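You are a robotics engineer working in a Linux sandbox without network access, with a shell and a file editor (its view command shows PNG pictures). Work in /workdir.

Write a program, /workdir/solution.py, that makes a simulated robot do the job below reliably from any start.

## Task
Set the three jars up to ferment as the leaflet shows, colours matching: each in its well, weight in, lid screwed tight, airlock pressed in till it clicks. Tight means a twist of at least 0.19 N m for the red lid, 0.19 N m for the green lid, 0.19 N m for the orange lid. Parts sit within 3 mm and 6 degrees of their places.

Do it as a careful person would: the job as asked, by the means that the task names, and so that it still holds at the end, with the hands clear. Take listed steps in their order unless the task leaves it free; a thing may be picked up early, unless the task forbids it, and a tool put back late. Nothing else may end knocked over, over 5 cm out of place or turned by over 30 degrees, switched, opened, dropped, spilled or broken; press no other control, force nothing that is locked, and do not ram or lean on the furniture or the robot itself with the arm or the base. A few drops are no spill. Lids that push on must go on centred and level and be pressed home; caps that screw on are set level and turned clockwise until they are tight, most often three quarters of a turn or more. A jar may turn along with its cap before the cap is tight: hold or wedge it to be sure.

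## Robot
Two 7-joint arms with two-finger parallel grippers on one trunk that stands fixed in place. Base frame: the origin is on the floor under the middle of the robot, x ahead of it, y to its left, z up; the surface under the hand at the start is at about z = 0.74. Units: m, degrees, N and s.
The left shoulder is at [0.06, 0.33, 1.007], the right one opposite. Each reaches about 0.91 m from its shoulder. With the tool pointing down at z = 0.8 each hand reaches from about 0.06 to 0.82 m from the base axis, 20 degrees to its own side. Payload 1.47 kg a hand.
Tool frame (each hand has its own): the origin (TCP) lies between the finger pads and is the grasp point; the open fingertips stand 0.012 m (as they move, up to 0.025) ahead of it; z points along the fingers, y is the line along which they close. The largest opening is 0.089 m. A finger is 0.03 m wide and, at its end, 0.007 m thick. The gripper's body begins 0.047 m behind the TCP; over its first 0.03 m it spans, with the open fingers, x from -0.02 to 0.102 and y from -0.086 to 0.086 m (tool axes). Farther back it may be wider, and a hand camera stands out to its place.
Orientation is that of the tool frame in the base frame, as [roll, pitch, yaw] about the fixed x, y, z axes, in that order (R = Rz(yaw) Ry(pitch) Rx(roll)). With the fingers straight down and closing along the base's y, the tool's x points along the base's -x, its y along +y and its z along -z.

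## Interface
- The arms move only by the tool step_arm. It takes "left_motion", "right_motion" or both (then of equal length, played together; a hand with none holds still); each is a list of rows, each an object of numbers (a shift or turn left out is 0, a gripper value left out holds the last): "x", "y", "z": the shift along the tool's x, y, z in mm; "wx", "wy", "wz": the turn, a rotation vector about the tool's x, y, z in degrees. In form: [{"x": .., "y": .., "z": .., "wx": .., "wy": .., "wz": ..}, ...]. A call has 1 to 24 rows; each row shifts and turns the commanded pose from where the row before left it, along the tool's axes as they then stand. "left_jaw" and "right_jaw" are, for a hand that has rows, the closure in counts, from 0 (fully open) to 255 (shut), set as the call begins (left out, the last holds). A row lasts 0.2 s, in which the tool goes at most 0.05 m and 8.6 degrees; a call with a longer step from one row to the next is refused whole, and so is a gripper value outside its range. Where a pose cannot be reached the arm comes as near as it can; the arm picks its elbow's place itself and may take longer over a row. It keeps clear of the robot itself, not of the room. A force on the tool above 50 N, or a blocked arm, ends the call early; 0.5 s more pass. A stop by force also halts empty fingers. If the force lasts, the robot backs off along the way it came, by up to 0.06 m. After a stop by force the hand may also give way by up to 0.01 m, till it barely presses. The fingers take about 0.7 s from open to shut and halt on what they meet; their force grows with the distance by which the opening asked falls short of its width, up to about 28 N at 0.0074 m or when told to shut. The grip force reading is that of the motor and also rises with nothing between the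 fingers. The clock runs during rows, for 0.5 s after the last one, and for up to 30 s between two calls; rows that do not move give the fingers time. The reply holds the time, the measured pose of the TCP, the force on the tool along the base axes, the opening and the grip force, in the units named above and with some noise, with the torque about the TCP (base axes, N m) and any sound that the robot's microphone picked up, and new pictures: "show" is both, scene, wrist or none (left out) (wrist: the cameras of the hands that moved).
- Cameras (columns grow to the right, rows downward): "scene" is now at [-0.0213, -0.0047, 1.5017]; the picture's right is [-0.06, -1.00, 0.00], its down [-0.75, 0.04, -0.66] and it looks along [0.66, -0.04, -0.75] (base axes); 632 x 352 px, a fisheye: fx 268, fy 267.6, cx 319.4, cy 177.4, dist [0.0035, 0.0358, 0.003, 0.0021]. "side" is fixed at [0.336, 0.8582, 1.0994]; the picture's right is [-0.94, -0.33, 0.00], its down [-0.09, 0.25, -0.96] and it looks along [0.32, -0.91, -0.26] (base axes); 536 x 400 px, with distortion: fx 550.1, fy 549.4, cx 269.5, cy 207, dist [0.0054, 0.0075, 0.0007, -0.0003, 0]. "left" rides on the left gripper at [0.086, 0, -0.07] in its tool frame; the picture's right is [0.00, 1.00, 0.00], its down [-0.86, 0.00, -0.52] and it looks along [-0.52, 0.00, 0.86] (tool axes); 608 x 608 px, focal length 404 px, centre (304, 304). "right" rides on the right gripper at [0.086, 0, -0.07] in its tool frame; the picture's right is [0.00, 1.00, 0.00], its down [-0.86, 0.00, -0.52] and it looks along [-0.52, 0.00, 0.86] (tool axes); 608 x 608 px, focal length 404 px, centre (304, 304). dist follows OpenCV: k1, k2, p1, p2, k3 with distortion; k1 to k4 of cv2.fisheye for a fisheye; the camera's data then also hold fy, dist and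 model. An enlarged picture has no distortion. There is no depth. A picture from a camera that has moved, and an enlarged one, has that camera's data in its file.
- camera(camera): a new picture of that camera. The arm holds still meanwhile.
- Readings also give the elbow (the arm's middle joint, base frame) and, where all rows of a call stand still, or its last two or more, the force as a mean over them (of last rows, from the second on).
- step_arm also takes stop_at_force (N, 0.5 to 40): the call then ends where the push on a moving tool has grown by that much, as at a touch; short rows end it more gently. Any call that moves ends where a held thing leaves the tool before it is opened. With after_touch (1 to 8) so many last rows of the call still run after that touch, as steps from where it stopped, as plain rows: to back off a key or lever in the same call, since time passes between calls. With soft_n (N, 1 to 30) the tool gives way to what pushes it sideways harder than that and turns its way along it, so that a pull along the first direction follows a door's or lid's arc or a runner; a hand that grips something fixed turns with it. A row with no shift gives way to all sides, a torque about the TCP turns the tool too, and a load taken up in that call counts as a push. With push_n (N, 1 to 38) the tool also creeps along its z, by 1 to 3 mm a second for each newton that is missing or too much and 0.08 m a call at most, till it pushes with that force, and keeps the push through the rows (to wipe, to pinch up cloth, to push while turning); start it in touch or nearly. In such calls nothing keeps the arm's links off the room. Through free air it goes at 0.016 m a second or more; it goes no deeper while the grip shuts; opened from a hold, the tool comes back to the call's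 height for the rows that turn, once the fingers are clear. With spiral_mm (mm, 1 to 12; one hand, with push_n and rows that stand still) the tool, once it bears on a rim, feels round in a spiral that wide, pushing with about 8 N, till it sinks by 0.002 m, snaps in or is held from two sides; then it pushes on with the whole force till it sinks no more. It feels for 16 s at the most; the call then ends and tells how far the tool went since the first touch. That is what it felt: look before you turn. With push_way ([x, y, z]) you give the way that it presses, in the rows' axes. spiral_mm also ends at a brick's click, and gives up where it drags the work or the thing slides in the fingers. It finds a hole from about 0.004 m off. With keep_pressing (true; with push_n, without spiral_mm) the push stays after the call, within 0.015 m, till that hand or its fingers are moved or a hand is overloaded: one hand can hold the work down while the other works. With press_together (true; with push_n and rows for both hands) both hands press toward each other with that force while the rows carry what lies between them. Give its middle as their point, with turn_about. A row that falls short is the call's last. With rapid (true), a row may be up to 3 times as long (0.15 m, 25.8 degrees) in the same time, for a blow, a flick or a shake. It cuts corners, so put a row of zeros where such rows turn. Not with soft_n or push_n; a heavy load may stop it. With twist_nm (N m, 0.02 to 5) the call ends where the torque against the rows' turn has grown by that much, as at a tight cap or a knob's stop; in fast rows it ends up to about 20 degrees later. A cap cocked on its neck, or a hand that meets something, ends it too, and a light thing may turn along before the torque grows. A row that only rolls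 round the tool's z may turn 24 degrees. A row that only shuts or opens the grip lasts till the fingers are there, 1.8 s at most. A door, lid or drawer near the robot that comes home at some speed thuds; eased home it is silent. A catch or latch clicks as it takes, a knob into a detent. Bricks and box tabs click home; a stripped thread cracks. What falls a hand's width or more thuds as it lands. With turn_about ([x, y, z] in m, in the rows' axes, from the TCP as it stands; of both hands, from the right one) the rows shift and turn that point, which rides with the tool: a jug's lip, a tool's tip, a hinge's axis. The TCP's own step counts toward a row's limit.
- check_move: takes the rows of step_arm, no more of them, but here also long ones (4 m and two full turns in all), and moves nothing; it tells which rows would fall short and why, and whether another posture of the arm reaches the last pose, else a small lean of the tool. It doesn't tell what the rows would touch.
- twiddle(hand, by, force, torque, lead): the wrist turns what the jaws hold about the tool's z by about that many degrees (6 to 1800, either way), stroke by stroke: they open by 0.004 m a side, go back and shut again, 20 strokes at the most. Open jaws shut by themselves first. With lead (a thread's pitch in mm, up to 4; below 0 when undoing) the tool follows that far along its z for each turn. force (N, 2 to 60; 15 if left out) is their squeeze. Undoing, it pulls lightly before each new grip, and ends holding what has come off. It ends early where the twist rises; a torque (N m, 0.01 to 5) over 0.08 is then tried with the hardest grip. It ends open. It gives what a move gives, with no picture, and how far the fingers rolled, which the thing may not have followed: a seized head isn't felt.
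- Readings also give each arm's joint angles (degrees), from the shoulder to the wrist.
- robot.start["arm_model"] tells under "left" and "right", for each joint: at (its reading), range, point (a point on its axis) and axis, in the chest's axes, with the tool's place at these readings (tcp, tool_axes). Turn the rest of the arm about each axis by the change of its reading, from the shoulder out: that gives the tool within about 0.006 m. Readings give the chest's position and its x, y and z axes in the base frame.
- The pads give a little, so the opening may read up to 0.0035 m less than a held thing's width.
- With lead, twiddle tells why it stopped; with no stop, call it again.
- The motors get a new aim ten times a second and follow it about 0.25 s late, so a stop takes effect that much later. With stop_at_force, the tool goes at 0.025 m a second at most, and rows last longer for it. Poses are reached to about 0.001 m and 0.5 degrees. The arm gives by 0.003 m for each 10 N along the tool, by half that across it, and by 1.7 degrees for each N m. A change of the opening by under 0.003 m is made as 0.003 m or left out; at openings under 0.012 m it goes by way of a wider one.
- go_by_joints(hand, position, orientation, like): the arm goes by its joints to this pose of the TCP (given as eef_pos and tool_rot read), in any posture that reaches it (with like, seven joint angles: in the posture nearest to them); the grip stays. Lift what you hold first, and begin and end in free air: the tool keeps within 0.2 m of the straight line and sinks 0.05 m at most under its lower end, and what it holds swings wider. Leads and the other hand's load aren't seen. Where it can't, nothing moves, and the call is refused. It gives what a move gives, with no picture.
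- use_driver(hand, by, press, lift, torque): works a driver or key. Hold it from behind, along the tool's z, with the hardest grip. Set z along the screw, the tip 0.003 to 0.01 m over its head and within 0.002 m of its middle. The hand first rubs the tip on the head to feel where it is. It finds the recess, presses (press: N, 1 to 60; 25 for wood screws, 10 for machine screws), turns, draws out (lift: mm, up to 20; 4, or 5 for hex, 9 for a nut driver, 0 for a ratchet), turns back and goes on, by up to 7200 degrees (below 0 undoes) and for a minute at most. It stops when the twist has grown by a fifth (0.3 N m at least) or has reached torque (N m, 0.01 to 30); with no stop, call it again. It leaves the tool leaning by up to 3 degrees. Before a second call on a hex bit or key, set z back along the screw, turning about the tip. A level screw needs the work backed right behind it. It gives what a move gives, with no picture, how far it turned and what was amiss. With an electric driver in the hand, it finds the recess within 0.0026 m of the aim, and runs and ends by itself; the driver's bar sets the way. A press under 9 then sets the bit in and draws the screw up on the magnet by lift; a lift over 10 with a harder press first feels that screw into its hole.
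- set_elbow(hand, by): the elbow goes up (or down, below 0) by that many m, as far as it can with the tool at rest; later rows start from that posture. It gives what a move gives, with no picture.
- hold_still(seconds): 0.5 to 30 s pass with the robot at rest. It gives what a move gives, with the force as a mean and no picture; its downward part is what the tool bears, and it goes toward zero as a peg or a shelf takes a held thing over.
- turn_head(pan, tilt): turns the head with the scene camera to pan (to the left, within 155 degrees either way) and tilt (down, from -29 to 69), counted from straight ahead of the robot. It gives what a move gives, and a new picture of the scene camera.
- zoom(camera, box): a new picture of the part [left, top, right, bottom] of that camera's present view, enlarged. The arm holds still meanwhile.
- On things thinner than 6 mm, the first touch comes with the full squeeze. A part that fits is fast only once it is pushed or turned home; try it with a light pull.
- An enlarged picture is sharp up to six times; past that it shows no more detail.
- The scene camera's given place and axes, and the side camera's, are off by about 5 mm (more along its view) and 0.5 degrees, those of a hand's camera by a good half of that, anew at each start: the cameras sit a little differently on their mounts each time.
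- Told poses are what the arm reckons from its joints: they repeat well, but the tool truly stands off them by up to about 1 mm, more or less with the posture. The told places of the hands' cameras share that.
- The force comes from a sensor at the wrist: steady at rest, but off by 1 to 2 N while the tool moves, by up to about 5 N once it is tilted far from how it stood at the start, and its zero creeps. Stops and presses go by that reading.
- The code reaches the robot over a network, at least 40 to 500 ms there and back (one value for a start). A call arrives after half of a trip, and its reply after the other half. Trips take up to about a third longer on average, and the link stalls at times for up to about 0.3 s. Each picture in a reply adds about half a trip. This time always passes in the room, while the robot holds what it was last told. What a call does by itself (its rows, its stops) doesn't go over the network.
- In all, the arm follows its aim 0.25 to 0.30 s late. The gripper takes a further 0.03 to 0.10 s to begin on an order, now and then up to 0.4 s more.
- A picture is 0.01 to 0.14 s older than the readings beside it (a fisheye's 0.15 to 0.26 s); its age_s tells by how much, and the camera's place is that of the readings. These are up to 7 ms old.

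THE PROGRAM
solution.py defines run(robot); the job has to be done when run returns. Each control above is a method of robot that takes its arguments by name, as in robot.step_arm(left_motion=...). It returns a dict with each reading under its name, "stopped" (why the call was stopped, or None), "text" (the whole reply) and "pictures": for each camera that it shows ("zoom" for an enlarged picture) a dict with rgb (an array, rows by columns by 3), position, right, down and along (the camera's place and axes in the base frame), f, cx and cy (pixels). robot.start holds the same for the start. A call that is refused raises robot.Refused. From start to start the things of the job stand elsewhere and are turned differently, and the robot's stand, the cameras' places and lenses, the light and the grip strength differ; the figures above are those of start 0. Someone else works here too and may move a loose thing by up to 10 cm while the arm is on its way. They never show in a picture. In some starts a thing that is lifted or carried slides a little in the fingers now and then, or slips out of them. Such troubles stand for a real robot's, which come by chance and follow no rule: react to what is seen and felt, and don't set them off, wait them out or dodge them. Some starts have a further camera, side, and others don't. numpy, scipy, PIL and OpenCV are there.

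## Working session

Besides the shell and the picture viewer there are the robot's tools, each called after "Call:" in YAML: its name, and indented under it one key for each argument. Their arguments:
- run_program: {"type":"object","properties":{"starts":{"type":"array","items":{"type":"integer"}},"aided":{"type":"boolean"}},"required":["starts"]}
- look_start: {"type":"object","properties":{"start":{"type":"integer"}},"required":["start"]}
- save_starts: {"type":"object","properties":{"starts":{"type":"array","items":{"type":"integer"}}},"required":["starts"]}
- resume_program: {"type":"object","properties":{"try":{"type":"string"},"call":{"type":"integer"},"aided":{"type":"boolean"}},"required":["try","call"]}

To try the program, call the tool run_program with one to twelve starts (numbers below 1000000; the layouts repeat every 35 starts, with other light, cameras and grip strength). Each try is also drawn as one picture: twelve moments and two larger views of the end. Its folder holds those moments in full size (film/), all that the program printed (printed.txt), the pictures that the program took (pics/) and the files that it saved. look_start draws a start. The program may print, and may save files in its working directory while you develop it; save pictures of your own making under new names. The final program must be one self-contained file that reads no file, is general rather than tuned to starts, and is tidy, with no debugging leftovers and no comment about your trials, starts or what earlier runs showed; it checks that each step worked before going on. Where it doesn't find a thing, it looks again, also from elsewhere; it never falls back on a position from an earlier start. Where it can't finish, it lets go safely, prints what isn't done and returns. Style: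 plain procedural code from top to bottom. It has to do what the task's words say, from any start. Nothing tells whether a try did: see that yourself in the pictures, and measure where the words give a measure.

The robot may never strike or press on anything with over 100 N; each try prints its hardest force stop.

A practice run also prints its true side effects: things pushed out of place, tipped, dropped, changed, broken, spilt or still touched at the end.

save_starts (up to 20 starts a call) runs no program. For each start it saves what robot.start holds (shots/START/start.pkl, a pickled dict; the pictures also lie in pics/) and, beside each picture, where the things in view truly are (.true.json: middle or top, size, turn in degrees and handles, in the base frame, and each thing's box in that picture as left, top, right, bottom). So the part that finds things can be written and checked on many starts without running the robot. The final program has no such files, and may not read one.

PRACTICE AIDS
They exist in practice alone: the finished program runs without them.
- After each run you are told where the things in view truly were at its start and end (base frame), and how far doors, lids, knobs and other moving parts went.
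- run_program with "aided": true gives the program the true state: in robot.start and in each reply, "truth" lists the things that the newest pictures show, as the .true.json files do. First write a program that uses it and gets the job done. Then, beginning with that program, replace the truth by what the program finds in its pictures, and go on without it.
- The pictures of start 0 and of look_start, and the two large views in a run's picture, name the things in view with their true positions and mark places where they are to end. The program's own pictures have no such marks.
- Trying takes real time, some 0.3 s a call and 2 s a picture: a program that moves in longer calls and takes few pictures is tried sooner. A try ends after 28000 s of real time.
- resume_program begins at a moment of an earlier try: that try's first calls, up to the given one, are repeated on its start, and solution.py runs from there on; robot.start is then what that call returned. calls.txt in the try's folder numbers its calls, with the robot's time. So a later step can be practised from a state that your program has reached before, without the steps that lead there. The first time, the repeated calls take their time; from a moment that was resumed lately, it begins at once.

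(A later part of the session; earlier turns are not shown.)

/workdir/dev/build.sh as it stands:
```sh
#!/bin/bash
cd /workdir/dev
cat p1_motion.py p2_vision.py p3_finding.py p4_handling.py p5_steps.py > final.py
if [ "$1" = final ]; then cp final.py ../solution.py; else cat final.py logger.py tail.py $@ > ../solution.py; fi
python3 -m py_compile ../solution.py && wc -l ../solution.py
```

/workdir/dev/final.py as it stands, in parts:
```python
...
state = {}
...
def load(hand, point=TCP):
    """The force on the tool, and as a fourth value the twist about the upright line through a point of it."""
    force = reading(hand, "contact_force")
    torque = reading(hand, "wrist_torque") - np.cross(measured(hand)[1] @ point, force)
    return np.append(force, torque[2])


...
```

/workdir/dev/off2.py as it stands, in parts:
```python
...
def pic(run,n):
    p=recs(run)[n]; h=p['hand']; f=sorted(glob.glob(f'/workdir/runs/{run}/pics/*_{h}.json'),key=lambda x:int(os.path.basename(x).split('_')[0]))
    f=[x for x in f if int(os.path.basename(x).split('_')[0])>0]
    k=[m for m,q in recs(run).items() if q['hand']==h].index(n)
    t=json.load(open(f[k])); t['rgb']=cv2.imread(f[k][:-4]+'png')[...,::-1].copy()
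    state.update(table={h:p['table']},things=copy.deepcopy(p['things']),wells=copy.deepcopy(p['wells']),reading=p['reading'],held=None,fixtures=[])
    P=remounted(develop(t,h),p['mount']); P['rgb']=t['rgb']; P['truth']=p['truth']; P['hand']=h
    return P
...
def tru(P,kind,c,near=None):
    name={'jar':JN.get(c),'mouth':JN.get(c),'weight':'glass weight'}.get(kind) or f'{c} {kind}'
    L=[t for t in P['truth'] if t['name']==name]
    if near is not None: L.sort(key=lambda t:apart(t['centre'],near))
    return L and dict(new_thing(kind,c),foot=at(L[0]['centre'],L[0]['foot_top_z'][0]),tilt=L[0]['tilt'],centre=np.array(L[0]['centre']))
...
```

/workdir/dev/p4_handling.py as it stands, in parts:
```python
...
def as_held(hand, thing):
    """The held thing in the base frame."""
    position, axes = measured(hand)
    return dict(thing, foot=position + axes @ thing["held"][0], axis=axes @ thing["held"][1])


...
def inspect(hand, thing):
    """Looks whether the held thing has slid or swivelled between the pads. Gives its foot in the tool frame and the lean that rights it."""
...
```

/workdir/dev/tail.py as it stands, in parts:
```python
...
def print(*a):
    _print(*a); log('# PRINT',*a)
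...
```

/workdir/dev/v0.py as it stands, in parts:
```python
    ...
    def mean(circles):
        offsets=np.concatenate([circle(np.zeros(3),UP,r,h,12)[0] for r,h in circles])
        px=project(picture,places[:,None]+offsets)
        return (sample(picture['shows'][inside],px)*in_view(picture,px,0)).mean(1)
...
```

```bash
cd /workdir/dev; ls /workdir/runs/041_start181/ | head -20; python3 - <<'E'
import pickle
P=pickle.load(open('/workdir/runs/041_start181/pics.pkl','rb'))
for t in P[-1]['truth']: print(t)
print({c:w['foot'] for c,w in P[-1]['wells'].items()})
E
cat /workdir/runs/041_start181/printed.txt | tail -20 | cut -c1-300; ls /workdir/shots | head; cat /workdir/shots/0/pics/000_scene.true.json | head -c 3000
```

```text
calls.txt
film
film.png
log.txt
pics
pics.pkl
printed.txt
solution.py
{'name': 'jar board', 'centre': [0.725, -0.047, 0.754], 'size': [0.34, 0.11, 0.028], 'yaw': -84.0, 'tilt': 0, 'foot_top_z': [0.74, 0.768]}
{'name': 'beet jar', 'centre': [0.714, 0.058, 0.802], 'size': [0.063, 0.063, 0.108], 'yaw': -73.0, 'tilt': 0, 'foot_top_z': [0.748, 0.856]}
{'name': 'glass weight', 'centre': [0.713, 0.057, 0.829], 'size': [0.042, 0.042, 0.022], 'yaw': -120.0, 'tilt': 0, 'foot_top_z': [0.818, 0.84]}
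{'name': 'bean jar', 'centre': [0.725, -0.046, 0.802], 'size': [0.063, 0.063, 0.108], 'yaw': -119.0, 'tilt': 0, 'foot_top_z': [0.748, 0.856]}
{'name': 'glass weight', 'centre': [0.724, -0.046, 0.829], 'size': [0.042, 0.042, 0.022], 'yaw': -121.0, 'tilt': 0, 'foot_top_z': [0.818, 0.84]}
{'name': 'carrot jar', 'centre': [0.737, -0.15, 0.802], 'size': [0.063, 0.063, 0.108], 'yaw': -120.0, 'tilt': 0, 'foot_top_z': [0.748, 0.856]}
{'name': 'glass weight', 'centre': [0.735, -0.152, 0.829], 'size': [0.042, 0.042, 0.022], 'yaw': -160.0, 'tilt': 0, 'foot_top_z': [0.818, 0.84]}
{'name': 'red lid', 'centre': [0.714, 0.058, 0.854], 'size': [0.06, 0.06, 0.02], 'yaw': -136.0, 'tilt': 0, 'foot_top_z': [0.844, 0.864]}
{'name': 'red airlock', 'centre': [0.714, 0.058, 0.89], 'size': [0.033, 0.033, 0.083], 'yaw': 1.0, 'tilt': 0, 'foot_top_z': [0.848, 0.931]}
{'name': 'green lid', 'centre': [0.725, -0.046, 0.854], 'size': [0.06, 0.06, 0.02], 'yaw': -71.0, 'tilt': 0, 'foot_top_z': [0.844, 0.864]}
{'name': 'green airlock', 'centre': [0.725, -0.046, 0.89], 'size': [0.033, 0.033, 0.083], 'yaw': -48.0, 'tilt': 0, 'foot_top_z': [0.848, 0.931]}
{'name': 'orange lid', 'centre': [0.737, -0.15, 0.854], 'size': [0.06, 0.06, 0.02], 'yaw': -179.0, 'tilt': 0, 'foot_top_z': [0.844, 0.864]}
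{'name': 'orange airlock', 'centre': [0.737, -0.15, 0.89], 'size': [0.033, 0.033, 0.083], 'yaw': -71.0, 'tilt': 0, 'foot_top_z': [0.848, 0.931]}
{'name': 'airlock stand', 'centre': [0.707, -0.345, 0.754], 'size': [0.2, 0.055, 0.028], 'yaw': -86.0, 'tilt': 0, 'foot_top_z': [0.74, 0.768]}
{'name': 'leaflet', 'centre': [1.003, -0.258, 0.873], 'size': [0.42, 0.193, 0.265], 'yaw': -92.0, 'tilt': 0, 'foot_top_z': [0.74, 1.005]}
{'red': array([0.7127389 , 0.06042453, 0.768     ]), 'green': array([ 0.723785  , -0.04536524,  0.768     ]), 'orange': array([ 0.73492903, -0.14965186,  0.768     ])}
All three jars are set up.
calls 609 t 1005.2 real 1413 cpu 45
0
1
10
105
106
107
108
109
11
110
{"time_s": 0.0, "things": [{"name": "jar board", "centre": [0.707, -0.058, 0.754], "size": [0.34, 0.11, 0.028], "yaw": -89.0, "tilt": 0, "foot_top_z": [0.74, 0.768], "box": [280, 149, 369, 177]}, {"name": "beet jar", "centre": [0.832, 0.262, 0.794], "size": [0.063, 0.063, 0.108], "yaw": -63.0, "tilt": 0, "foot_top_z": [0.74, 0.848]}, {"name": "glass weight", "centre": [0.442, 0.254, 0.751], "size": [0.042, 0.042, 0.022], "yaw": -113.0, "tilt": 0, "foot_top_z": [0.74, 0.762], "box": [230, 219, 242, 231]}, {"name": "bean jar", "centre": [0.73, 0.337, 0.794], "size": [0.063, 0.063, 0.108], "yaw": -79.0, "tilt": 0, "foot_top_z": [0.74, 0.848], "box": [213, 146, 233, 170]}, {"name": "glass weight", "centre": [0.607, 0.23, 0.751], "size": [0.042, 0.042, 0.022], "yaw": -97.0, "tilt": 0, "foot_top_z": [0.74, 0.762], "box": [242, 182, 254, 192]}, {"name": "carrot jar", "centre": [0.687, 0.216, 0.794], "size": [0.063, 0.063, 0.108], "yaw": -112.0, "tilt": 0, "foot_top_z": [0.74, 0.848], "box": [242, 149, 262, 177]}, {"name": "glass weight", "centre": [0.607, 0.058, 0.751], "size": [0.042, 0.042, 0.022],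 "yaw": -79.0, "tilt": 0, "foot_top_z": [0.74, 0.762], "box": [288, 180, 299, 190]}, {"name": "red lid", "centre": [0.565, -0.458, 0.75], "size": [0.06, 0.06, 0.02], "yaw": -86.0, "tilt": 0, "foot_top_z": [0.74, 0.76], "box": [421, 180, 437, 195]}, {"name": "red airlock", "centre": [0.758, -0.377, 0.793], "size": [0.033, 0.033, 0.083], "yaw": -107.0, "tilt": 0, "foot_top_z": [0.752, 0.835], "box": [396, 135, 404, 150]}, {"name": "green lid", "centre": [0.577, -0.336, 0.75], "size": [0.06, 0.06, 0.02], "yaw": -72.0, "tilt": 0, "foot_top_z": [0.74, 0.76], "box": [391, 179, 407, 194]}, {"name": "green airlock", "centre": [0.737, -0.443, 0.793], "size": [0.033, 0.033, 0.083], "yaw": -107.0, "tilt": 0, "foot_top_z": [0.752, 0.835], "box": [412, 145, 421, 154]}, {"name": "orange lid", "centre": [0.564, -0.219, 0.75], "size": [0.06, 0.06, 0.02], "yaw": -87.0, "tilt": 0, "foot_top_z": [0.74, 0.76], "box": [362, 182, 378, 199]}, {"name": "orange airlock", "centre": [0.779, -0.31, 0.793], "size": [0.033, 0.033, 0.083], "yaw": -107.0, "tilt": 0, "foot_top_z": [0.752, 0.835], "box": [379, 131, 389, 148]}, {"name": "airlock stand", "centre": [0.758, -0.377, 0.754], "size": [0.2, 0.055, 0.028], "yaw": -107.0, "tilt": 0, "foot_top_z": [0.74, 0.768], "box": [373, 140, 421, 164]}]}
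```

```bash
cd /workdir/dev; cat > t47.py <<'E'
# end state of each try, from the last truth of every thing
import sys,pickle,glob,numpy as np,os
np.set_printoptions(precision=1,suppress=True)
JN={'red':'beet jar','green':'bean jar','orange':'carrot jar'}
J=[];W=[]
for d in sorted(glob.glob('/workdir/runs/0*_start*')):
    if not os.path.exists(d+'/pics.pkl') or os.path.basename(d)[:3] not in sys.argv[1:]: continue
    PL=pickle.load(open(d+'/pics.pkl','rb')); T=PL[-1]['truth']
    b=[t for t in T if t['name']=='jar board']
    if not b: continue
    b=b[0]; a=np.radians(b['yaw']); u=np.array([np.cos(a),np.sin(a)]); u*=np.sign(u[1]); row=[]
    for c,k in (('red',1),('green',0),('orange',-1)):
        j=[t for t in T if t['name']==JN[c]]
        if not j: continue
        o=(np.array(j[0]['centre'][:2])-b['centre'][:2]-k*0.105*u)*1e3; J.append(o); row.append(o)
        w=[w for w in T if 'weight' in w['name'] and np.hypot(*(np.array(w['centre'])-j[0]['centre'])[:2])<0.012]
        if w: W.append((np.array(w[0]['centre'][:2])-b['centre'][:2]-k*0.105*u)*1e3)
    print(os.path.basename(d),*row)
J=np.array(J);W=np.array(W); print('jar',J.mean(0),J.std(0),np.sort(np.hypot(*J.T))[-8:]); print('weight to well',W.mean(0),W.std(0),np.sort(np.hypot(*W.T))[-8:])
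E
python3 t47.py 041 035
```

```text
035_start114 [ 0.2 -1. ] [-1.  0.] [-0.2 -0. ]
035_start141 [0.3 0.3] [1. 0.] [0.7 0.7]
035_start142 [-0.2  0. ] [0. 1.] [ 0.2 -0. ]
035_start143 [0. 0.] [1. 0.] [1. 0.]
035_start146 [-0.   0.6] [1. 1.] [0.  0.4]
035_start148 [0.8 0. ] [1. 0.] [0.2 1. ]
035_start150 [0. 1.] [1. 1.] [-0.  1.]
035_start151 [0. 0.] [1. 1.] [-0.  1.]
035_start155 [-1. -1.] [-1.  0.] [-0. -1.]
035_start158 [0.5 0.1] [0. 1.] [25.5  7.9]
035_start159 [-1.2  0.4] [1. 0.] [0.2 0.6]
035_start87 [1.7 1.1] [1. 1.] [1.3 0.9]
041_start175 [-0.2  1. ] [0. 0.] [0.2 1. ]
041_start176 [-0.7  0.3] [0. 1.] [0.7 0.7]
041_start177 [-1.2 -1. ] [0. 1.] [ 0.2 -0. ]
041_start178 [0. 1.] [0. 0.] [-0.  0.]
041_start179 [1. 1.] [0. 0.] [-0.  1.]
041_start180 [0. 1.] [1. 1.] [1. 0.]
041_start181 [-0.   0.6] [0. 1.] [1.  1.4]
041_start182 [0. 1.] [1. 1.] [-0.  1.]
041_start183 [-1.2  1. ] [1. 0.] [ 0.2 -0. ]
041_start184 [1.2 1. ] [1. 0.] [-0.2  1. ]
041_start185 [0. 1.] [-1.  0.] [-0. -0.]
041_start186 [1. 0.] [0. 1.] [-0.  1.]
jar [0.6 0.6] [3. 1.] [ 1.4  1.5  1.5  1.5  1.6  1.8  2.  26.7]
weight to well [0.5 0.4] [0.9 0.8] [2.  2.  2.  2.  2.  2.  2.2 3.2]
```

```bash
cd /workdir/dev; cat > t48.py <<'E'
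# the real inspect on saved pictures
from off2 import *
H={'jar':0.108,'weight':0.022,'lid':0.020,'airlock':0.083}
for a in sys.argv[1:]:
    run,n,kind,c=a.split(':'); P=pic(run,int(n)); t=state['things'][kind,c]; h=P['hand']
    photograph=lambda hand:P
    foot,lean=inspect(h,t); e=as_held(h,t); T=tru(P,kind,c,e['foot'])
    print(a,foot*1e3,round(lean,1),'merit',round(t['merit'],2),'err',(e['foot']+e['axis']*H[kind]/2-T['centre'])*1e3,'true tilt',T['tilt'])
E
python3 t48.py 041_start183:525:airlock:orange 041_start179:519:airlock:orange 036_start158:2:lid:orange 036_start158:6:lid:orange; python3 - <<'E'
import pickle
I=pickle.load(open('/workdir/dev/insp.pkl','rb'))
print(' '.join(f"{i['run']}:{i['n']}:{i['kind']}:{i['colour']}" for i in I if i['tilt0']<3 and i['v'][8]>10),file=open('/tmp/l','w'))
E
python3 t48.py $(cat /tmp/l); ./build.sh
```

```text
1543 ../solution.pyTraceback (most recent call last):
  File "<string>", line 61, in call
KeyError: 'robot'

During handling of the above exception, another exception occurred:

Traceback (most recent call last):
  File "/workdir/dev/t48.py", line 7, in <module>
    foot,lean=inspect(h,t); e=as_held(h,t); T=tru(P,kind,c,e['foot'])
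              ~~~~~~~^^^^^
  File "<string>", line 164, in inspect
  File "<string>", line 87, in photograph
  File "<string>", line 62, in call
KeyError: 'robot'
Traceback (most recent call last):
  File "<string>", line 61, in call
KeyError: 'robot'

During handling of the above exception, another exception occurred:

Traceback (most recent call last):
  File "/workdir/dev/t48.py", line 7, in <module>
    foot,lean=inspect(h,t); e=as_held(h,t); T=tru(P,kind,c,e['foot'])
              ~~~~~~~^^^^^
  File "<string>", line 164, in inspect
  File "<string>", line 87, in photograph
  File "<string>", line 62, in call
KeyError: 'robot'
```

```bash
cd /workdir/dev; sed -i 's/    photograph=lambda hand:P/    inspect.__globals__["photograph"]=lambda hand:P/' t48.py; python3 t48.py 041_start183:525:airlock:orange 041_start179:519:airlock:orange 036_start158:2:lid:orange 036_start158:6:lid:orange;  python3 t48.py $(cat /tmp/l)
```

```text
041_start183:525:airlock:orange [-24.2875   0.0472  67.5686] 19.9 merit 0.52 err [ 0.3619 -0.8967  0.3992] true tilt 1
041_start179:519:airlock:orange [-25.8167   0.4617  72.9048] 20.0 merit 0.53 err [-0.2497 -0.3034  0.5641] true tilt 0
036_start158:2:lid:orange [-9.4744  0.0162 23.7197] 25.3 merit 0.75 err [ 0.1576 -1.2113  0.1135] true tilt 25
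036_start158:6:lid:orange [-9.9266 -0.2586 23.7201] 25.5 merit 0.78 err [ 0.4183 -0.9524 -0.4001] true tilt 25
027_start40:264:weight:green [ 3.8391 -0.1422 39.2738] 14.8 merit 0.7 err [-0.2919 -0.3963 -0.2529] true tilt 16
027_start40:268:weight:green [ 2.7744  0.0184 39.8199] 10.2 merit 0.46 err [-1.6834 -0.963  -0.277 ] true tilt 16
027_start40:272:weight:green [ 5.134   0.0843 39.3451] 0.1 merit 0.42 err [-2.1189 -0.5292  0.5822] true tilt 15
027_start40:285:weight:green [ 3.1056  0.0956 40.3064] 9.4 merit 0.43 err [-1.9582 -0.7482  0.1466] true tilt 15
027_start40:306:weight:green [ 4.6381  0.262  39.8087] 0.1 merit 0.46 err [-2.6545 -1.2915  0.1172] true tilt 14
027_start53:40:jar:orange [-31.7694   0.4232  71.3324] 24.0 merit 0.52 err [ 0.3164 -5.8712 25.2106] true tilt 16
031_start80:44:jar:orange [-39.6094   0.1353  66.0876] 31.1 merit 0.5 err [ 2.0402 -6.9427 25.4521] true tilt 15
```

Call:
run_program:
  starts: [187,188,189,190,191,192,193,194,210,211,212,213]
  aided: true

```text
start 187: the program ran to its end; ended at 1046 s after 566 calls; force stops 0; side effects: none; picture: runs/042_start187/film.png
truly, at the start (base frame, m): jar board middle [0.685, -0.05, 0.754], turned -90.0 degrees; beet jar middle [0.876, 0.27, 0.794], turned -47.0 degrees; glass weight middle [0.675, 0.242, 0.751], turned -74.0 degrees; bean jar middle [0.638, 0.409, 0.794], turned -114.0 degrees; glass weight middle [0.501, 0.239, 0.751], turned -85.0 degrees; carrot jar middle [0.827, 0.108, 0.794], turned -68.0 degrees; glass weight middle [0.503, 0.097, 0.751], turned -80.0 degrees; red lid middle [0.645, -0.494, 0.75], turned -92.0 degrees; red airlock middle [0.74, -0.364, 0.793], turned -80.0 degrees; green lid middle [0.607, -0.38, 0.75], turned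 -53.0 degrees; green airlock middle [0.752, -0.433, 0.793], turned -80.0 degrees; orange lid middle [0.521, -0.201, 0.75], turned -65.0 degrees; orange airlock middle [0.728, -0.295, 0.793], turned -80.0 degrees; airlock stand middle [0.74, -0.364, 0.754], turned -80.0 degrees; leaflet middle [0.908, -0.244, 0.873], turned -93.0 degrees
truly, at the end (base frame, m): jar board middle [0.686, -0.049, 0.754], turned -90.0 degrees; beet jar middle [0.686, 0.057, 0.802], turned -75.0 degrees; glass weight middle [0.684, 0.057, 0.829], turned -92.0 degrees; bean jar middle [0.686, -0.048, 0.802], turned -160.0 degrees; glass weight middle [0.685, -0.048, 0.829], turned -144.0 degrees; carrot jar middle [0.687, -0.153, 0.802], turned -100.0 degrees; glass weight middle [0.687, -0.153, 0.829], turned -117.0 degrees; red lid middle [0.686, 0.057, 0.854], turned -86.0 degrees; red airlock middle [0.686, 0.057, 0.89], turned -4.0 degrees; green lid middle [0.686, -0.048, 0.854], turned -37.0 degrees; green airlock middle [0.686, -0.048, 0.89], turned -41.0 degrees; orange lid middle [0.687, -0.153, 0.854], turned -116.0 degrees; orange airlock middle [0.687, -0.153, 0.89], turned -63.0 degrees
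The red weight: it slipped out of the fingers.
The green weight: it slipped out of the fingers.
All three jars are set up.
calls 566 t 1045.7 real 1201 cpu 53

start 188: the program ran to its end; ended at 974 s after 587 calls; force stops 0; side effects: none; picture: runs/042_start188/film.png
truly, at the start (base frame, m): jar board middle [0.698, -0.043, 0.754], turned -87.0 degrees; beet jar middle [0.85, 0.201, 0.794], turned -87.0 degrees; glass weight middle [0.591, 0.315, 0.751], turned -92.0 degrees; bean jar middle [0.666, 0.41, 0.794], turned -122.0 degrees; glass weight middle [0.663, 0.224, 0.751], turned -117.0 degrees; carrot jar middle [0.751, 0.198, 0.794], turned -84.0 degrees; glass weight middle [0.525, 0.172, 0.751], turned -100.0 degrees; red lid middle [0.564, -0.423, 0.75], turned -98.0 degrees; red airlock middle [0.716, -0.398, 0.793], turned -104.0 degrees; green lid middle [0.489, -0.292, 0.75], turned -68.0 degrees; green airlock middle [0.7, -0.466, 0.793], turned -104.0 degrees; orange lid middle [0.575, -0.195, 0.75], turned -114.0 degrees; orange airlock middle [0.733, -0.33, 0.793], turned -104.0 degrees
truly, at the end (base frame, m): jar board middle [0.7, -0.042, 0.754], turned -87.0 degrees; beet jar middle [0.694, 0.064, 0.802], turned -100.0 degrees; glass weight middle [0.695, 0.064, 0.829], turned -120.0 degrees; bean jar middle [0.7, -0.041, 0.802], turned -169.0 degrees; glass weight middle [0.701, -0.04, 0.829], turned -155.0 degrees; carrot jar middle [0.706, -0.147, 0.802], turned -105.0 degrees; glass weight middle [0.706, -0.146, 0.829], turned -134.0 degrees; red lid middle [0.694, 0.064, 0.854], turned -100.0 degrees; red airlock middle [0.694, 0.064, 0.89], turned -118.0 degrees; green lid middle [0.7, -0.041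, 0.854], turned -85.0 degrees; green airlock middle [0.7, -0.041, 0.89], turned -64.0 degrees; orange lid middle [0.706, -0.147, 0.854], turned -127.0 degrees; orange airlock middle [0.706, -0.147, 0.89], turned -86.0 degrees; airlock stand middle [0.716, -0.398, 0.754], turned -104.0 degrees
All three jars are set up.
calls 587 t 974.2 real 1195 cpu 50

start 189: the program ran to its end; ended at 1000 s after 599 calls; force stops 0; side effects: none; picture: runs/042_start189/film.png
truly, at the start (base frame, m): jar board middle [0.705, -0.047, 0.754], turned -87.0 degrees; beet jar middle [0.82, 0.27, 0.794], turned -88.0 degrees; glass weight middle [0.706, 0.366, 0.751], turned -117.0 degrees; bean jar middle [0.817, 0.402, 0.794], turned -80.0 degrees; glass weight middle [0.603, 0.279, 0.751], turned -64.0 degrees; carrot jar middle [0.7, 0.229, 0.794], turned -123.0 degrees; glass weight middle [0.507, 0.117, 0.751], turned -88.0 degrees; red lid middle [0.448, -0.343, 0.75], turned -69.0 degrees; red airlock middle [0.725, -0.341, 0.793], turned -83.0 degrees; green lid middle [0.578, -0.346, 0.75], turned -126.0 degrees; green airlock middle [0.733, -0.411, 0.793], turned -83.0 degrees; orange lid middle [0.55, -0.195, 0.75], turned -98.0 degrees; orange airlock middle [0.717, -0.272, 0.793], turned -83.0 degrees; airlock stand middle [0.725, -0.341, 0.754], turned -83.0 degrees
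truly, at the end (base frame, m): jar board middle [0.706, -0.046, 0.754], turned -87.0 degrees; beet jar middle [0.701, 0.06, 0.802], turned -118.0 degrees; bean jar middle [0.705, -0.045, 0.802], turned -116.0 degrees; glass weight middle [0.705, -0.044, 0.829], turned -123.0 degrees; carrot jar middle [0.712, -0.15, 0.802], turned -153.0 degrees; glass weight middle [0.713, -0.151, 0.829], turned -128.0 degrees; red lid middle [0.701, 0.06, 0.854], turned -88.0 degrees; red airlock middle [0.701, 0.06, 0.89], turned 7.0 degrees; green lid middle [0.705, -0.045, 0.854], turned -148.0 degrees; green airlock middle [0.705, -0.045, 0.89], turned -59.0 degrees; orange lid middle [0.712, -0.15, 0.854], turned -151.0 degrees; orange airlock middle [0.712, -0.15, 0.89], turned -98.0 degrees
All three jars are set up.
calls 599 t 999.6 real 1201 cpu 50

start 190: the program ran to its end; ended at 1111 s after 691 calls; force stops 0; side effects: none; picture: runs/042_start190/film.png
truly, at the start (base frame, m): jar board middle [0.721, -0.048, 0.754], turned -90.0 degrees; beet jar middle [0.846, 0.23, 0.794], turned -86.0 degrees; glass weight middle [0.503, 0.299, 0.751], turned -84.0 degrees; bean jar middle [0.695, 0.322, 0.794], turned -63.0 degrees; glass weight middle [0.481, 0.183, 0.751], turned -116.0 degrees; carrot jar middle [0.724, 0.187, 0.794], turned -117.0 degrees; glass weight middle [0.613, 0.057, 0.751], turned -108.0 degrees; red lid middle [0.457, -0.339, 0.75], turned -63.0 degrees; red airlock middle [0.741, -0.402, 0.793], turned -99.0 degrees; green lid middle [0.64, -0.374, 0.75], turned -62.0 degrees; green airlock middle [0.73, -0.471, 0.793], turned -99.0 degrees; orange lid middle [0.557, -0.268, 0.75], turned -99.0 degrees;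 orange airlock middle [0.752, -0.333, 0.793], turned -99.0 degrees
truly, at the end (base frame, m): jar board middle [0.722, -0.047, 0.754], turned -90.0 degrees; beet jar middle [0.722, 0.059, 0.802], turned -109.0 degrees; glass weight middle [0.722, 0.059, 0.829], turned -105.0 degrees; bean jar middle [0.722, -0.046, 0.802], turned -94.0 degrees; glass weight middle [0.723, -0.152, 0.829], turned -146.0 degrees; carrot jar middle [0.723, -0.151, 0.802], turned -167.0 degrees; glass weight middle [0.721, -0.046, 0.829], turned -131.0 degrees; red lid middle [0.722, 0.059, 0.854], turned -71.0 degrees; red airlock middle [0.722, 0.059, 0.89], turned -109.0 degrees; green lid middle [0.722, -0.046, 0.854], turned -110.0 degrees; green airlock middle [0.722, -0.046, 0.89], turned -58.0 degrees; orange lid middle [0.723, -0.151, 0.854], turned 178.0 degrees; orange airlock middle [0.723, -0.151, 0.89], turned -85.0 degrees
All three jars are set up.
calls 691 t 1111.0 real 1340 cpu 79

start 191: the program ran to its end; ended at 950 s after 567 calls; force stops 0; side effects: none; picture: runs/042_start191/film.png
truly, at the start (base frame, m): jar board middle [0.674, -0.042, 0.754], turned -88.0 degrees; beet jar middle [0.849, 0.224, 0.794], turned -111.0 degrees; glass weight middle [0.472, 0.246, 0.751], turned -58.0 degrees; bean jar middle [0.829, 0.336, 0.794], turned -79.0 degrees; glass weight middle [0.595, 0.276, 0.751], turned -109.0 degrees; carrot jar middle [0.728, 0.185, 0.794], turned -109.0 degrees; glass weight middle [0.528, 0.075, 0.751], turned -51.0 degrees; red lid middle [0.515, -0.373, 0.75], turned -80.0 degrees; red airlock middle [0.735, -0.364, 0.793], turned -75.0 degrees; green lid middle [0.514, -0.221, 0.75], turned -75.0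 degrees; green airlock middle [0.752, -0.432, 0.793], turned -75.0 degrees; orange lid middle [0.618, -0.275, 0.75], turned -107.0 degrees; orange airlock middle [0.717, -0.296, 0.793], turned -75.0 degrees; airlock stand middle [0.735, -0.364, 0.754], turned -75.0 degrees
truly, at the end (base frame, m): jar board middle [0.675, -0.042, 0.754], turned -88.0 degrees; beet jar middle [0.67, 0.064, 0.802], turned -127.0 degrees; glass weight middle [0.676, -0.041, 0.829], turned -82.0 degrees; bean jar middle [0.675, -0.041, 0.802], turned -128.0 degrees; glass weight middle [0.671, 0.065, 0.829], turned -140.0 degrees; carrot jar middle [0.68, -0.146, 0.802], turned -134.0 degrees; glass weight middle [0.681, -0.145, 0.829], turned -83.0 degrees; red lid middle [0.67, 0.064, 0.854], turned -101.0 degrees; red airlock middle [0.67, 0.064, 0.89], turned 2.0 degrees; green lid middle [0.675, -0.041, 0.854], turned -107.0 degrees; green airlock middle [0.675, -0.041, 0.89], turned -34.0 degrees; orange lid middle [0.68, -0.146, 0.854], turned -163.0 degrees; orange airlock middle [0.68, -0.146, 0.89], turned -59.0 degrees
The green jar: the fingers met something.
All three jars are set up.
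calls 567 t 950.0 real 1099 cpu 53

start 192: the program ran to its end; ended at 1136 s after 596 calls; force stops 0; side effects: none; picture: runs/042_start192/film.png
truly, at the start (base frame, m): jar board middle [0.727, -0.062, 0.754], turned -88.0 degrees; beet jar middle [0.709, 0.288, 0.794], turned -100.0 degrees; glass weight middle [0.475, 0.163, 0.751], turned -97.0 degrees; bean jar middle [0.769, 0.394, 0.794], turned -114.0 degrees; glass weight middle [0.613, 0.258, 0.751], turned -129.0 degrees; carrot jar middle [0.767, 0.166, 0.794], turned -84.0 degrees; glass weight middle [0.608, 0.151, 0.751], turned -123.0 degrees; red lid middle [0.487, -0.323, 0.75], turned -101.0 degrees; red airlock middle [0.732, -0.36, 0.793], turned -109.0 degrees; green lid middle [0.621, -0.377, 0.75], turned -75.0 degrees; green airlock middle [0.709, -0.426, 0.793], turned -109.0 degrees; orange lid middle [0.583, -0.258, 0.75], turned -101.0 degrees; orange airlock middle [0.755, -0.294, 0.793], turned -109.0 degrees; airlock stand middle [0.732, -0.36, 0.754], turned -109.0 degrees
truly, at the end (base frame, m): jar board middle [0.728, -0.061, 0.754], turned -88.0 degrees; beet jar middle [0.725, 0.045, 0.802], turned -126.0 degrees; glass weight middle [0.731, -0.165, 0.829], turned -135.0 degrees; bean jar middle [0.728, -0.06, 0.802], turned -158.0 degrees; glass weight middle [0.724, 0.046, 0.829], turned -157.0 degrees; carrot jar middle [0.73, -0.165, 0.802], turned -97.0 degrees; glass weight middle [0.728, -0.059, 0.829], turned -151.0 degrees; red lid middle [0.725, 0.045, 0.854], turned -116.0 degrees; red airlock middle [0.725, 0.045, 0.89], turned -124.0 degrees; green lid middle [0.728, -0.06, 0.854], turned -112.0 degrees; green airlock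 middle [0.728, -0.06, 0.89], turned -72.0 degrees; orange lid middle [0.73, -0.165, 0.854], turned -148.0 degrees; orange airlock middle [0.73, -0.165, 0.89], turned -123.0 degrees
All three jars are set up.
calls 596 t 1135.9 real 1301 cpu 50

start 193: the program ran to its end; ended at 1127 s after 595 calls; force stops 0; side effects: none; picture: runs/042_start193/film.png
truly, at the start (base frame, m): jar board middle [0.695, -0.047, 0.754], turned -87.0 degrees; beet jar middle [0.825, 0.282, 0.794], turned -43.0 degrees; glass weight middle [0.445, 0.209, 0.751], turned -103.0 degrees; bean jar middle [0.675, 0.307, 0.794], turned -111.0 degrees; glass weight middle [0.521, 0.255, 0.751], turned -101.0 degrees; carrot jar middle [0.651, 0.205, 0.794], turned -97.0 degrees; glass weight middle [0.582, 0.092, 0.751], turned -75.0 degrees; red lid middle [0.613, -0.483, 0.75], turned -70.0 degrees; red airlock middle [0.725, -0.382, 0.793], turned -100.0 degrees; green lid middle [0.52, -0.345, 0.75], turned -70.0 degrees; green airlock middle [0.712, -0.451, 0.793], turned -100.0 degrees; orange lid middle [0.481, -0.147, 0.75], turned -113.0 degrees; orange airlock middle [0.737, -0.313, 0.793], turned -100.0 degrees; airlock stand middle [0.725, -0.382, 0.754], turned -100.0 degrees
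truly, at the end (base frame, m): jar board middle [0.696, -0.046, 0.754], turned -87.0 degrees; beet jar middle [0.69, 0.059, 0.802], turned -74.0 degrees; glass weight middle [0.703, -0.15, 0.829], turned -151.0 degrees; bean jar middle [0.697, -0.046, 0.802], turned -154.0 degrees; glass weight middle [0.689, 0.057, 0.829], turned -117.0 degrees; carrot jar middle [0.702, -0.151, 0.802], turned -174.0 degrees; glass weight middle [0.698, -0.046, 0.829], turned -92.0 degrees; red lid middle [0.69, 0.059, 0.854], turned -52.0 degrees; red airlock middle [0.69, 0.059, 0.89], turned -113.0 degrees; green lid middle [0.697, -0.046, 0.854], turned -114.0 degrees; green airlock middle [0.697, -0.046, 0.89], turned -60.0 degrees; orange lid middle [0.702, -0.151, 0.854], turned -176.0 degrees; orange airlock middle [0.702, -0.151, 0.89], turned -85.0 degrees; airlock stand middle [0.725, -0.382, 0.754], turned -100.0 degrees
The green lid: it slipped out of the fingers.
All three jars are set up.
calls 595 t 1127.2 real 1297 cpu 49

start 194: the program ran to its end; ended at 1206 s after 592 calls; force stops 0; side effects: none; picture: runs/042_start194/film.png
truly, at the start (base frame, m): jar board middle [0.71, -0.042, 0.754], turned -95.0 degrees; beet jar middle [0.801, 0.32, 0.794], turned -90.0 degrees; glass weight middle [0.523, 0.316, 0.751], turned -59.0 degrees; bean jar middle [0.631, 0.394, 0.794], turned -85.0 degrees; glass weight middle [0.463, 0.106, 0.751], turned -112.0 degrees; carrot jar middle [0.705, 0.197, 0.794], turned -92.0 degrees; glass weight middle [0.474, 0.025, 0.751], turned -60.0 degrees; red lid middle [0.599, -0.426, 0.75], turned -111.0 degrees; red airlock middle [0.714, -0.36, 0.793], turned -97.0 degrees; green lid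 middle [0.528, -0.24, 0.75], turned -121.0 degrees; green airlock middle [0.706, -0.429, 0.793], turned -97.0 degrees; orange lid middle [0.617, -0.267, 0.75], turned -90.0 degrees; orange airlock middle [0.722, -0.29, 0.793], turned -97.0 degrees
truly, at the end (base frame, m): jar board middle [0.712, -0.042, 0.754], turned -95.0 degrees; beet jar middle [0.722, 0.063, 0.802], turned -120.0 degrees; glass weight middle [0.721, 0.063, 0.829], turned -90.0 degrees; bean jar middle [0.713, -0.041, 0.802], turned -118.0 degrees; glass weight middle [0.713, -0.041, 0.829], turned -135.0 degrees; carrot jar middle [0.703, -0.146, 0.802], turned -119.0 degrees; glass weight middle [0.705, -0.146, 0.829], turned -94.0 degrees; red lid middle [0.722, 0.063, 0.854], turned -110.0 degrees; red airlock middle [0.722, 0.063, 0.89], turned -126.0 degrees; green lid middle [0.713, -0.041, 0.854], turned -153.0 degrees; green airlock middle [0.713, -0.041, 0.89], turned -55.0 degrees; orange lid middle [0.703, -0.146, 0.854], turned -149.0 degrees; orange airlock middle [0.703, -0.146, 0.89], turned -82.0 degrees
All three jars are set up.
calls 592 t 1205.2 real 1339 cpu 46

start 210: the program ran to its end; ended at 891 s after 561 calls; force stops 0; side effects: none; picture: runs/042_start210/film.png
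truly, at the start (base frame, m): jar board middle [0.707, -0.058, 0.754], turned -89.0 degrees; beet jar middle [0.832, 0.262, 0.794], turned -63.0 degrees; glass weight middle [0.442, 0.254, 0.751], turned -113.0 degrees; bean jar middle [0.73, 0.337, 0.794], turned -79.0 degrees; glass weight middle [0.607, 0.23, 0.751], turned -97.0 degrees; carrot jar middle [0.687, 0.216, 0.794], turned -112.0 degrees; glass weight middle [0.607, 0.058, 0.751], turned -79.0 degrees; red lid middle [0.565, -0.458, 0.75], turned -86.0 degrees; red airlock middle [0.758, -0.377, 0.793], turned -107.0 degrees; green lid middle [0.577, -0.336, 0.75], turned -72.0 degrees; green airlock middle [0.737, -0.443, 0.793], turned -107.0 degrees; orange lid middle [0.564, -0.219, 0.75], turned -87.0 degrees; orange airlock middle [0.779, -0.31, 0.793], turned -107.0 degrees
truly, at the end (base frame, m): jar board middle [0.707, -0.058, 0.754], turned -89.0 degrees; beet jar middle [0.705, 0.048, 0.802], turned -142.0 degrees; glass weight middle [0.442, 0.254, 0.751], turned -113.0 degrees; bean jar middle [0.707, -0.058, 0.802], turned -110.0 degrees; glass weight middle [0.687, 0.052, 0.867], turned -104.0 degrees; carrot jar middle [0.709, -0.163, 0.802], turned -134.0 degrees; glass weight middle [0.607, 0.058, 0.751], turned -79.0 degrees; red lid middle [0.565, -0.458, 0.75], turned -86.0 degrees; red airlock middle [0.758, -0.377, 0.793], turned -107.0 degrees; green lid middle [0.577, -0.336, 0.75], turned -72.0 degrees; green airlock middle [0.737, -0.443, 0.793], turned -107.0 degrees; orange lid middle [0.564, -0.219, 0.75], turned -87.0 degrees; orange airlock middle [0.779, -0.31, 0.793], turned -107.0 degrees
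The red jar: it slipped out of the fingers.
The red weight: it slipped out of the fingers.
The red weight: it is nowhere to be seen.
The red weight: it is nowhere to be seen.
The red weight: it is nowhere to be seen.
The red weight: it is nowhere to be seen.
The red weight: it is nowhere to be seen.
The red weight: it is nowhere to be seen.
The red weight: it is nowhere to be seen.
The red weight: it is nowhere to be seen.
The red weight: it is nowhere to be seen.
The red weight: it is nowhere to be seen.
The red weight: it is nowhere to be seen.
The red weight: it is nowhere to be seen.
The red weight: it is nowhere to be seen.
Stopping: the red weight could not be placed.
Not done: the red weight is not in its jar; the green weight is not in its jar; the orange weight is not in its jar; the red lid is not screwed tight; the green lid is not screwed tight; the orange lid is not screwed tight; the red airlock is not pressed in; the green airlock is not pressed in; the orange airlock is not pressed in.
calls 561 t 891.0 real 858 cpu 58

start 211: the program ran to its end; ended at 1043 s after 570 calls; force stops 0; side effects: none; picture: runs/042_start211/film.png
truly, at the start (base frame, m): jar board middle [0.685, -0.045, 0.754], turned -86.0 degrees; beet jar middle [0.825, 0.263, 0.794], turned -49.0 degrees; glass weight middle [0.472, 0.3, 0.751], turned -110.0 degrees; bean jar middle [0.672, 0.309, 0.794], turned -122.0 degrees; glass weight middle [0.569, 0.276, 0.751], turned -78.0 degrees; carrot jar middle [0.677, 0.208, 0.794], turned -105.0 degrees; glass weight middle [0.574, 0.191, 0.751], turned -98.0 degrees; red lid middle [0.503, -0.345, 0.75], turned -87.0 degrees; red airlock middle [0.709, -0.372, 0.793], turned -83.0 degrees;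 green lid middle [0.595, -0.371, 0.75], turned -72.0 degrees; green airlock middle [0.717, -0.442, 0.793], turned -83.0 degrees; orange lid middle [0.542, -0.195, 0.75], turned -64.0 degrees; orange airlock middle [0.701, -0.303, 0.793], turned -83.0 degrees; airlock stand middle [0.709, -0.372, 0.754], turned -83.0 degrees
truly, at the end (base frame, m): jar board middle [0.687, -0.044, 0.754], turned -86.0 degrees; beet jar middle [0.68, 0.062, 0.802], turned -77.0 degrees; glass weight middle [0.689, -0.045, 0.829], turned -152.0 degrees; bean jar middle [0.688, -0.043, 0.802], turned -156.0 degrees; glass weight middle [0.681, 0.063, 0.829], turned -107.0 degrees; carrot jar middle [0.696, -0.148, 0.802], turned -79.0 degrees; glass weight middle [0.697, -0.148, 0.829], turned -128.0 degrees; red lid middle [0.68, 0.062, 0.854], turned -98.0 degrees; red airlock middle [0.68, 0.062, 0.89], turned 9.0 degrees; green lid middle [0.688, -0.043, 0.854], turned -46.0 degrees; green airlock middle [0.688, -0.043, 0.89], turned -44.0 degrees; orange lid middle [0.696, -0.148, 0.854], turned -104.0 degrees; orange airlock middle [0.696, -0.148, 0.89], turned -67.0 degrees; airlock stand middle [0.709, -0.372, 0.754], turned -83.0 degrees
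All three jars are set up.
calls 570 t 1043.2 real 1194 cpu 57

start 212: the program ran to its end; ended at 1151 s after 633 calls; force stops 0; side effects: none; picture: runs/042_start212/film.png
truly, at the start (base frame, m): jar board middle [0.72, -0.053, 0.754], turned -88.0 degrees; beet jar middle [0.794, 0.281, 0.794], turned -77.0 degrees; glass weight middle [0.574, 0.291, 0.751], turned -70.0 degrees; bean jar middle [0.69, 0.39, 0.794], turned -106.0 degrees; glass weight middle [0.472, 0.203, 0.751], turned -116.0 degrees; carrot jar middle [0.703, 0.202, 0.794], turned -77.0 degrees; glass weight middle [0.53, 0.017, 0.751], turned -56.0 degrees; red lid middle [0.559, -0.437, 0.75], turned -110.0 degrees; red airlock middle [0.711, -0.396, 0.793], turned -96.0 degrees; green lid middle [0.468, -0.266, 0.75], turned -87.0 degrees; green airlock middle [0.704, -0.465, 0.793], turned -96.0 degrees; orange lid middle [0.499, -0.163, 0.75], turned -119.0 degrees; orange airlock middle [0.719, -0.326, 0.793], turned -96.0 degrees; airlock stand middle [0.711, -0.396, 0.754], turned -96.0 degrees
truly, at the end (base frame, m): jar board middle [0.721, -0.052, 0.754], turned -89.0 degrees; beet jar middle [0.719, 0.054, 0.802], turned -105.0 degrees; glass weight middle [0.719, 0.053, 0.829], turned -97.0 degrees; bean jar middle [0.72, -0.051, 0.802], turned -146.0 degrees; glass weight middle [0.72, -0.052, 0.829], turned -150.0 degrees; carrot jar middle [0.724, -0.157, 0.802], turned -105.0 degrees; glass weight middle [0.725, -0.157, 0.829], turned -77.0 degrees; red lid middle [0.719, 0.054, 0.854], turned -138.0 degrees; red airlock middle [0.719, 0.054, 0.89], turned -126.0 degrees; green lid middle [0.72, -0.051, 0.854], turned -126.0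 degrees; green airlock middle [0.72, -0.051, 0.89], turned -58.0 degrees; orange lid middle [0.724, -0.157, 0.854], turned -167.0 degrees; orange airlock middle [0.724, -0.157, 0.89], turned -86.0 degrees; airlock stand middle [0.711, -0.396, 0.754], turned -96.0 degrees
The red lid: it is no longer there.
All three jars are set up.
calls 633 t 1151.1 real 1309 cpu 46

start 213: the program ran to its end; ended at 1108 s after 581 calls; force stops 0; side effects: none; picture: runs/042_start213/film.png
truly, at the start (base frame, m): jar board middle [0.685, -0.05, 0.754], turned -90.0 degrees; beet jar middle [0.839, 0.249, 0.794], turned -100.0 degrees; glass weight middle [0.497, 0.166, 0.751], turned -97.0 degrees; bean jar middle [0.655, 0.425, 0.794], turned -93.0 degrees; glass weight middle [0.599, 0.244, 0.751], turned -102.0 degrees; carrot jar middle [0.835, 0.058, 0.794], turned -104.0 degrees; glass weight middle [0.496, 0.029, 0.751], turned -118.0 degrees; red lid middle [0.448, -0.416, 0.75], turned -94.0 degrees; red airlock middle [0.734, -0.34, 0.793], turned -96.0 degrees; green lid middle [0.617, -0.342, 0.75], turned -114.0 degrees; green airlock middle [0.726, -0.409, 0.793], turned -96.0 degrees; orange lid middle [0.505, -0.211, 0.75], turned -100.0 degrees; orange airlock middle [0.741, -0.27, 0.793], turned -96.0 degrees; airlock stand middle [0.734, -0.34, 0.754], turned -96.0 degrees
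truly, at the end (base frame, m): jar board middle [0.686, -0.049, 0.754], turned -90.0 degrees; beet jar middle [0.686, 0.057, 0.802], turned -132.0 degrees; glass weight middle [0.687, -0.048, 0.829], turned -116.0 degrees; bean jar middle [0.686, -0.048, 0.802], turned -138.0 degrees; glass weight middle [0.685, 0.058, 0.829], turned -118.0 degrees; carrot jar middle [0.686, -0.153, 0.802], turned -130.0 degrees; glass weight middle [0.686, -0.152, 0.829], turned -151.0 degrees; red lid middle [0.686, 0.057, 0.854], turned -97.0 degrees; red airlock middle [0.686, 0.057, 0.89], turned -124.0 degrees; green lid middle [0.686, -0.048, 0.854], turned 170.0 degrees; green airlock middle [0.686, -0.048, 0.89], turned -74.0 degrees; orange lid middle [0.686, -0.153, 0.854], turned -142.0 degrees; orange airlock middle [0.686, -0.153, 0.89], turned -65.0 degrees
All three jars are set up.
calls 581 t 1108.3 real 1290 cpu 46
```

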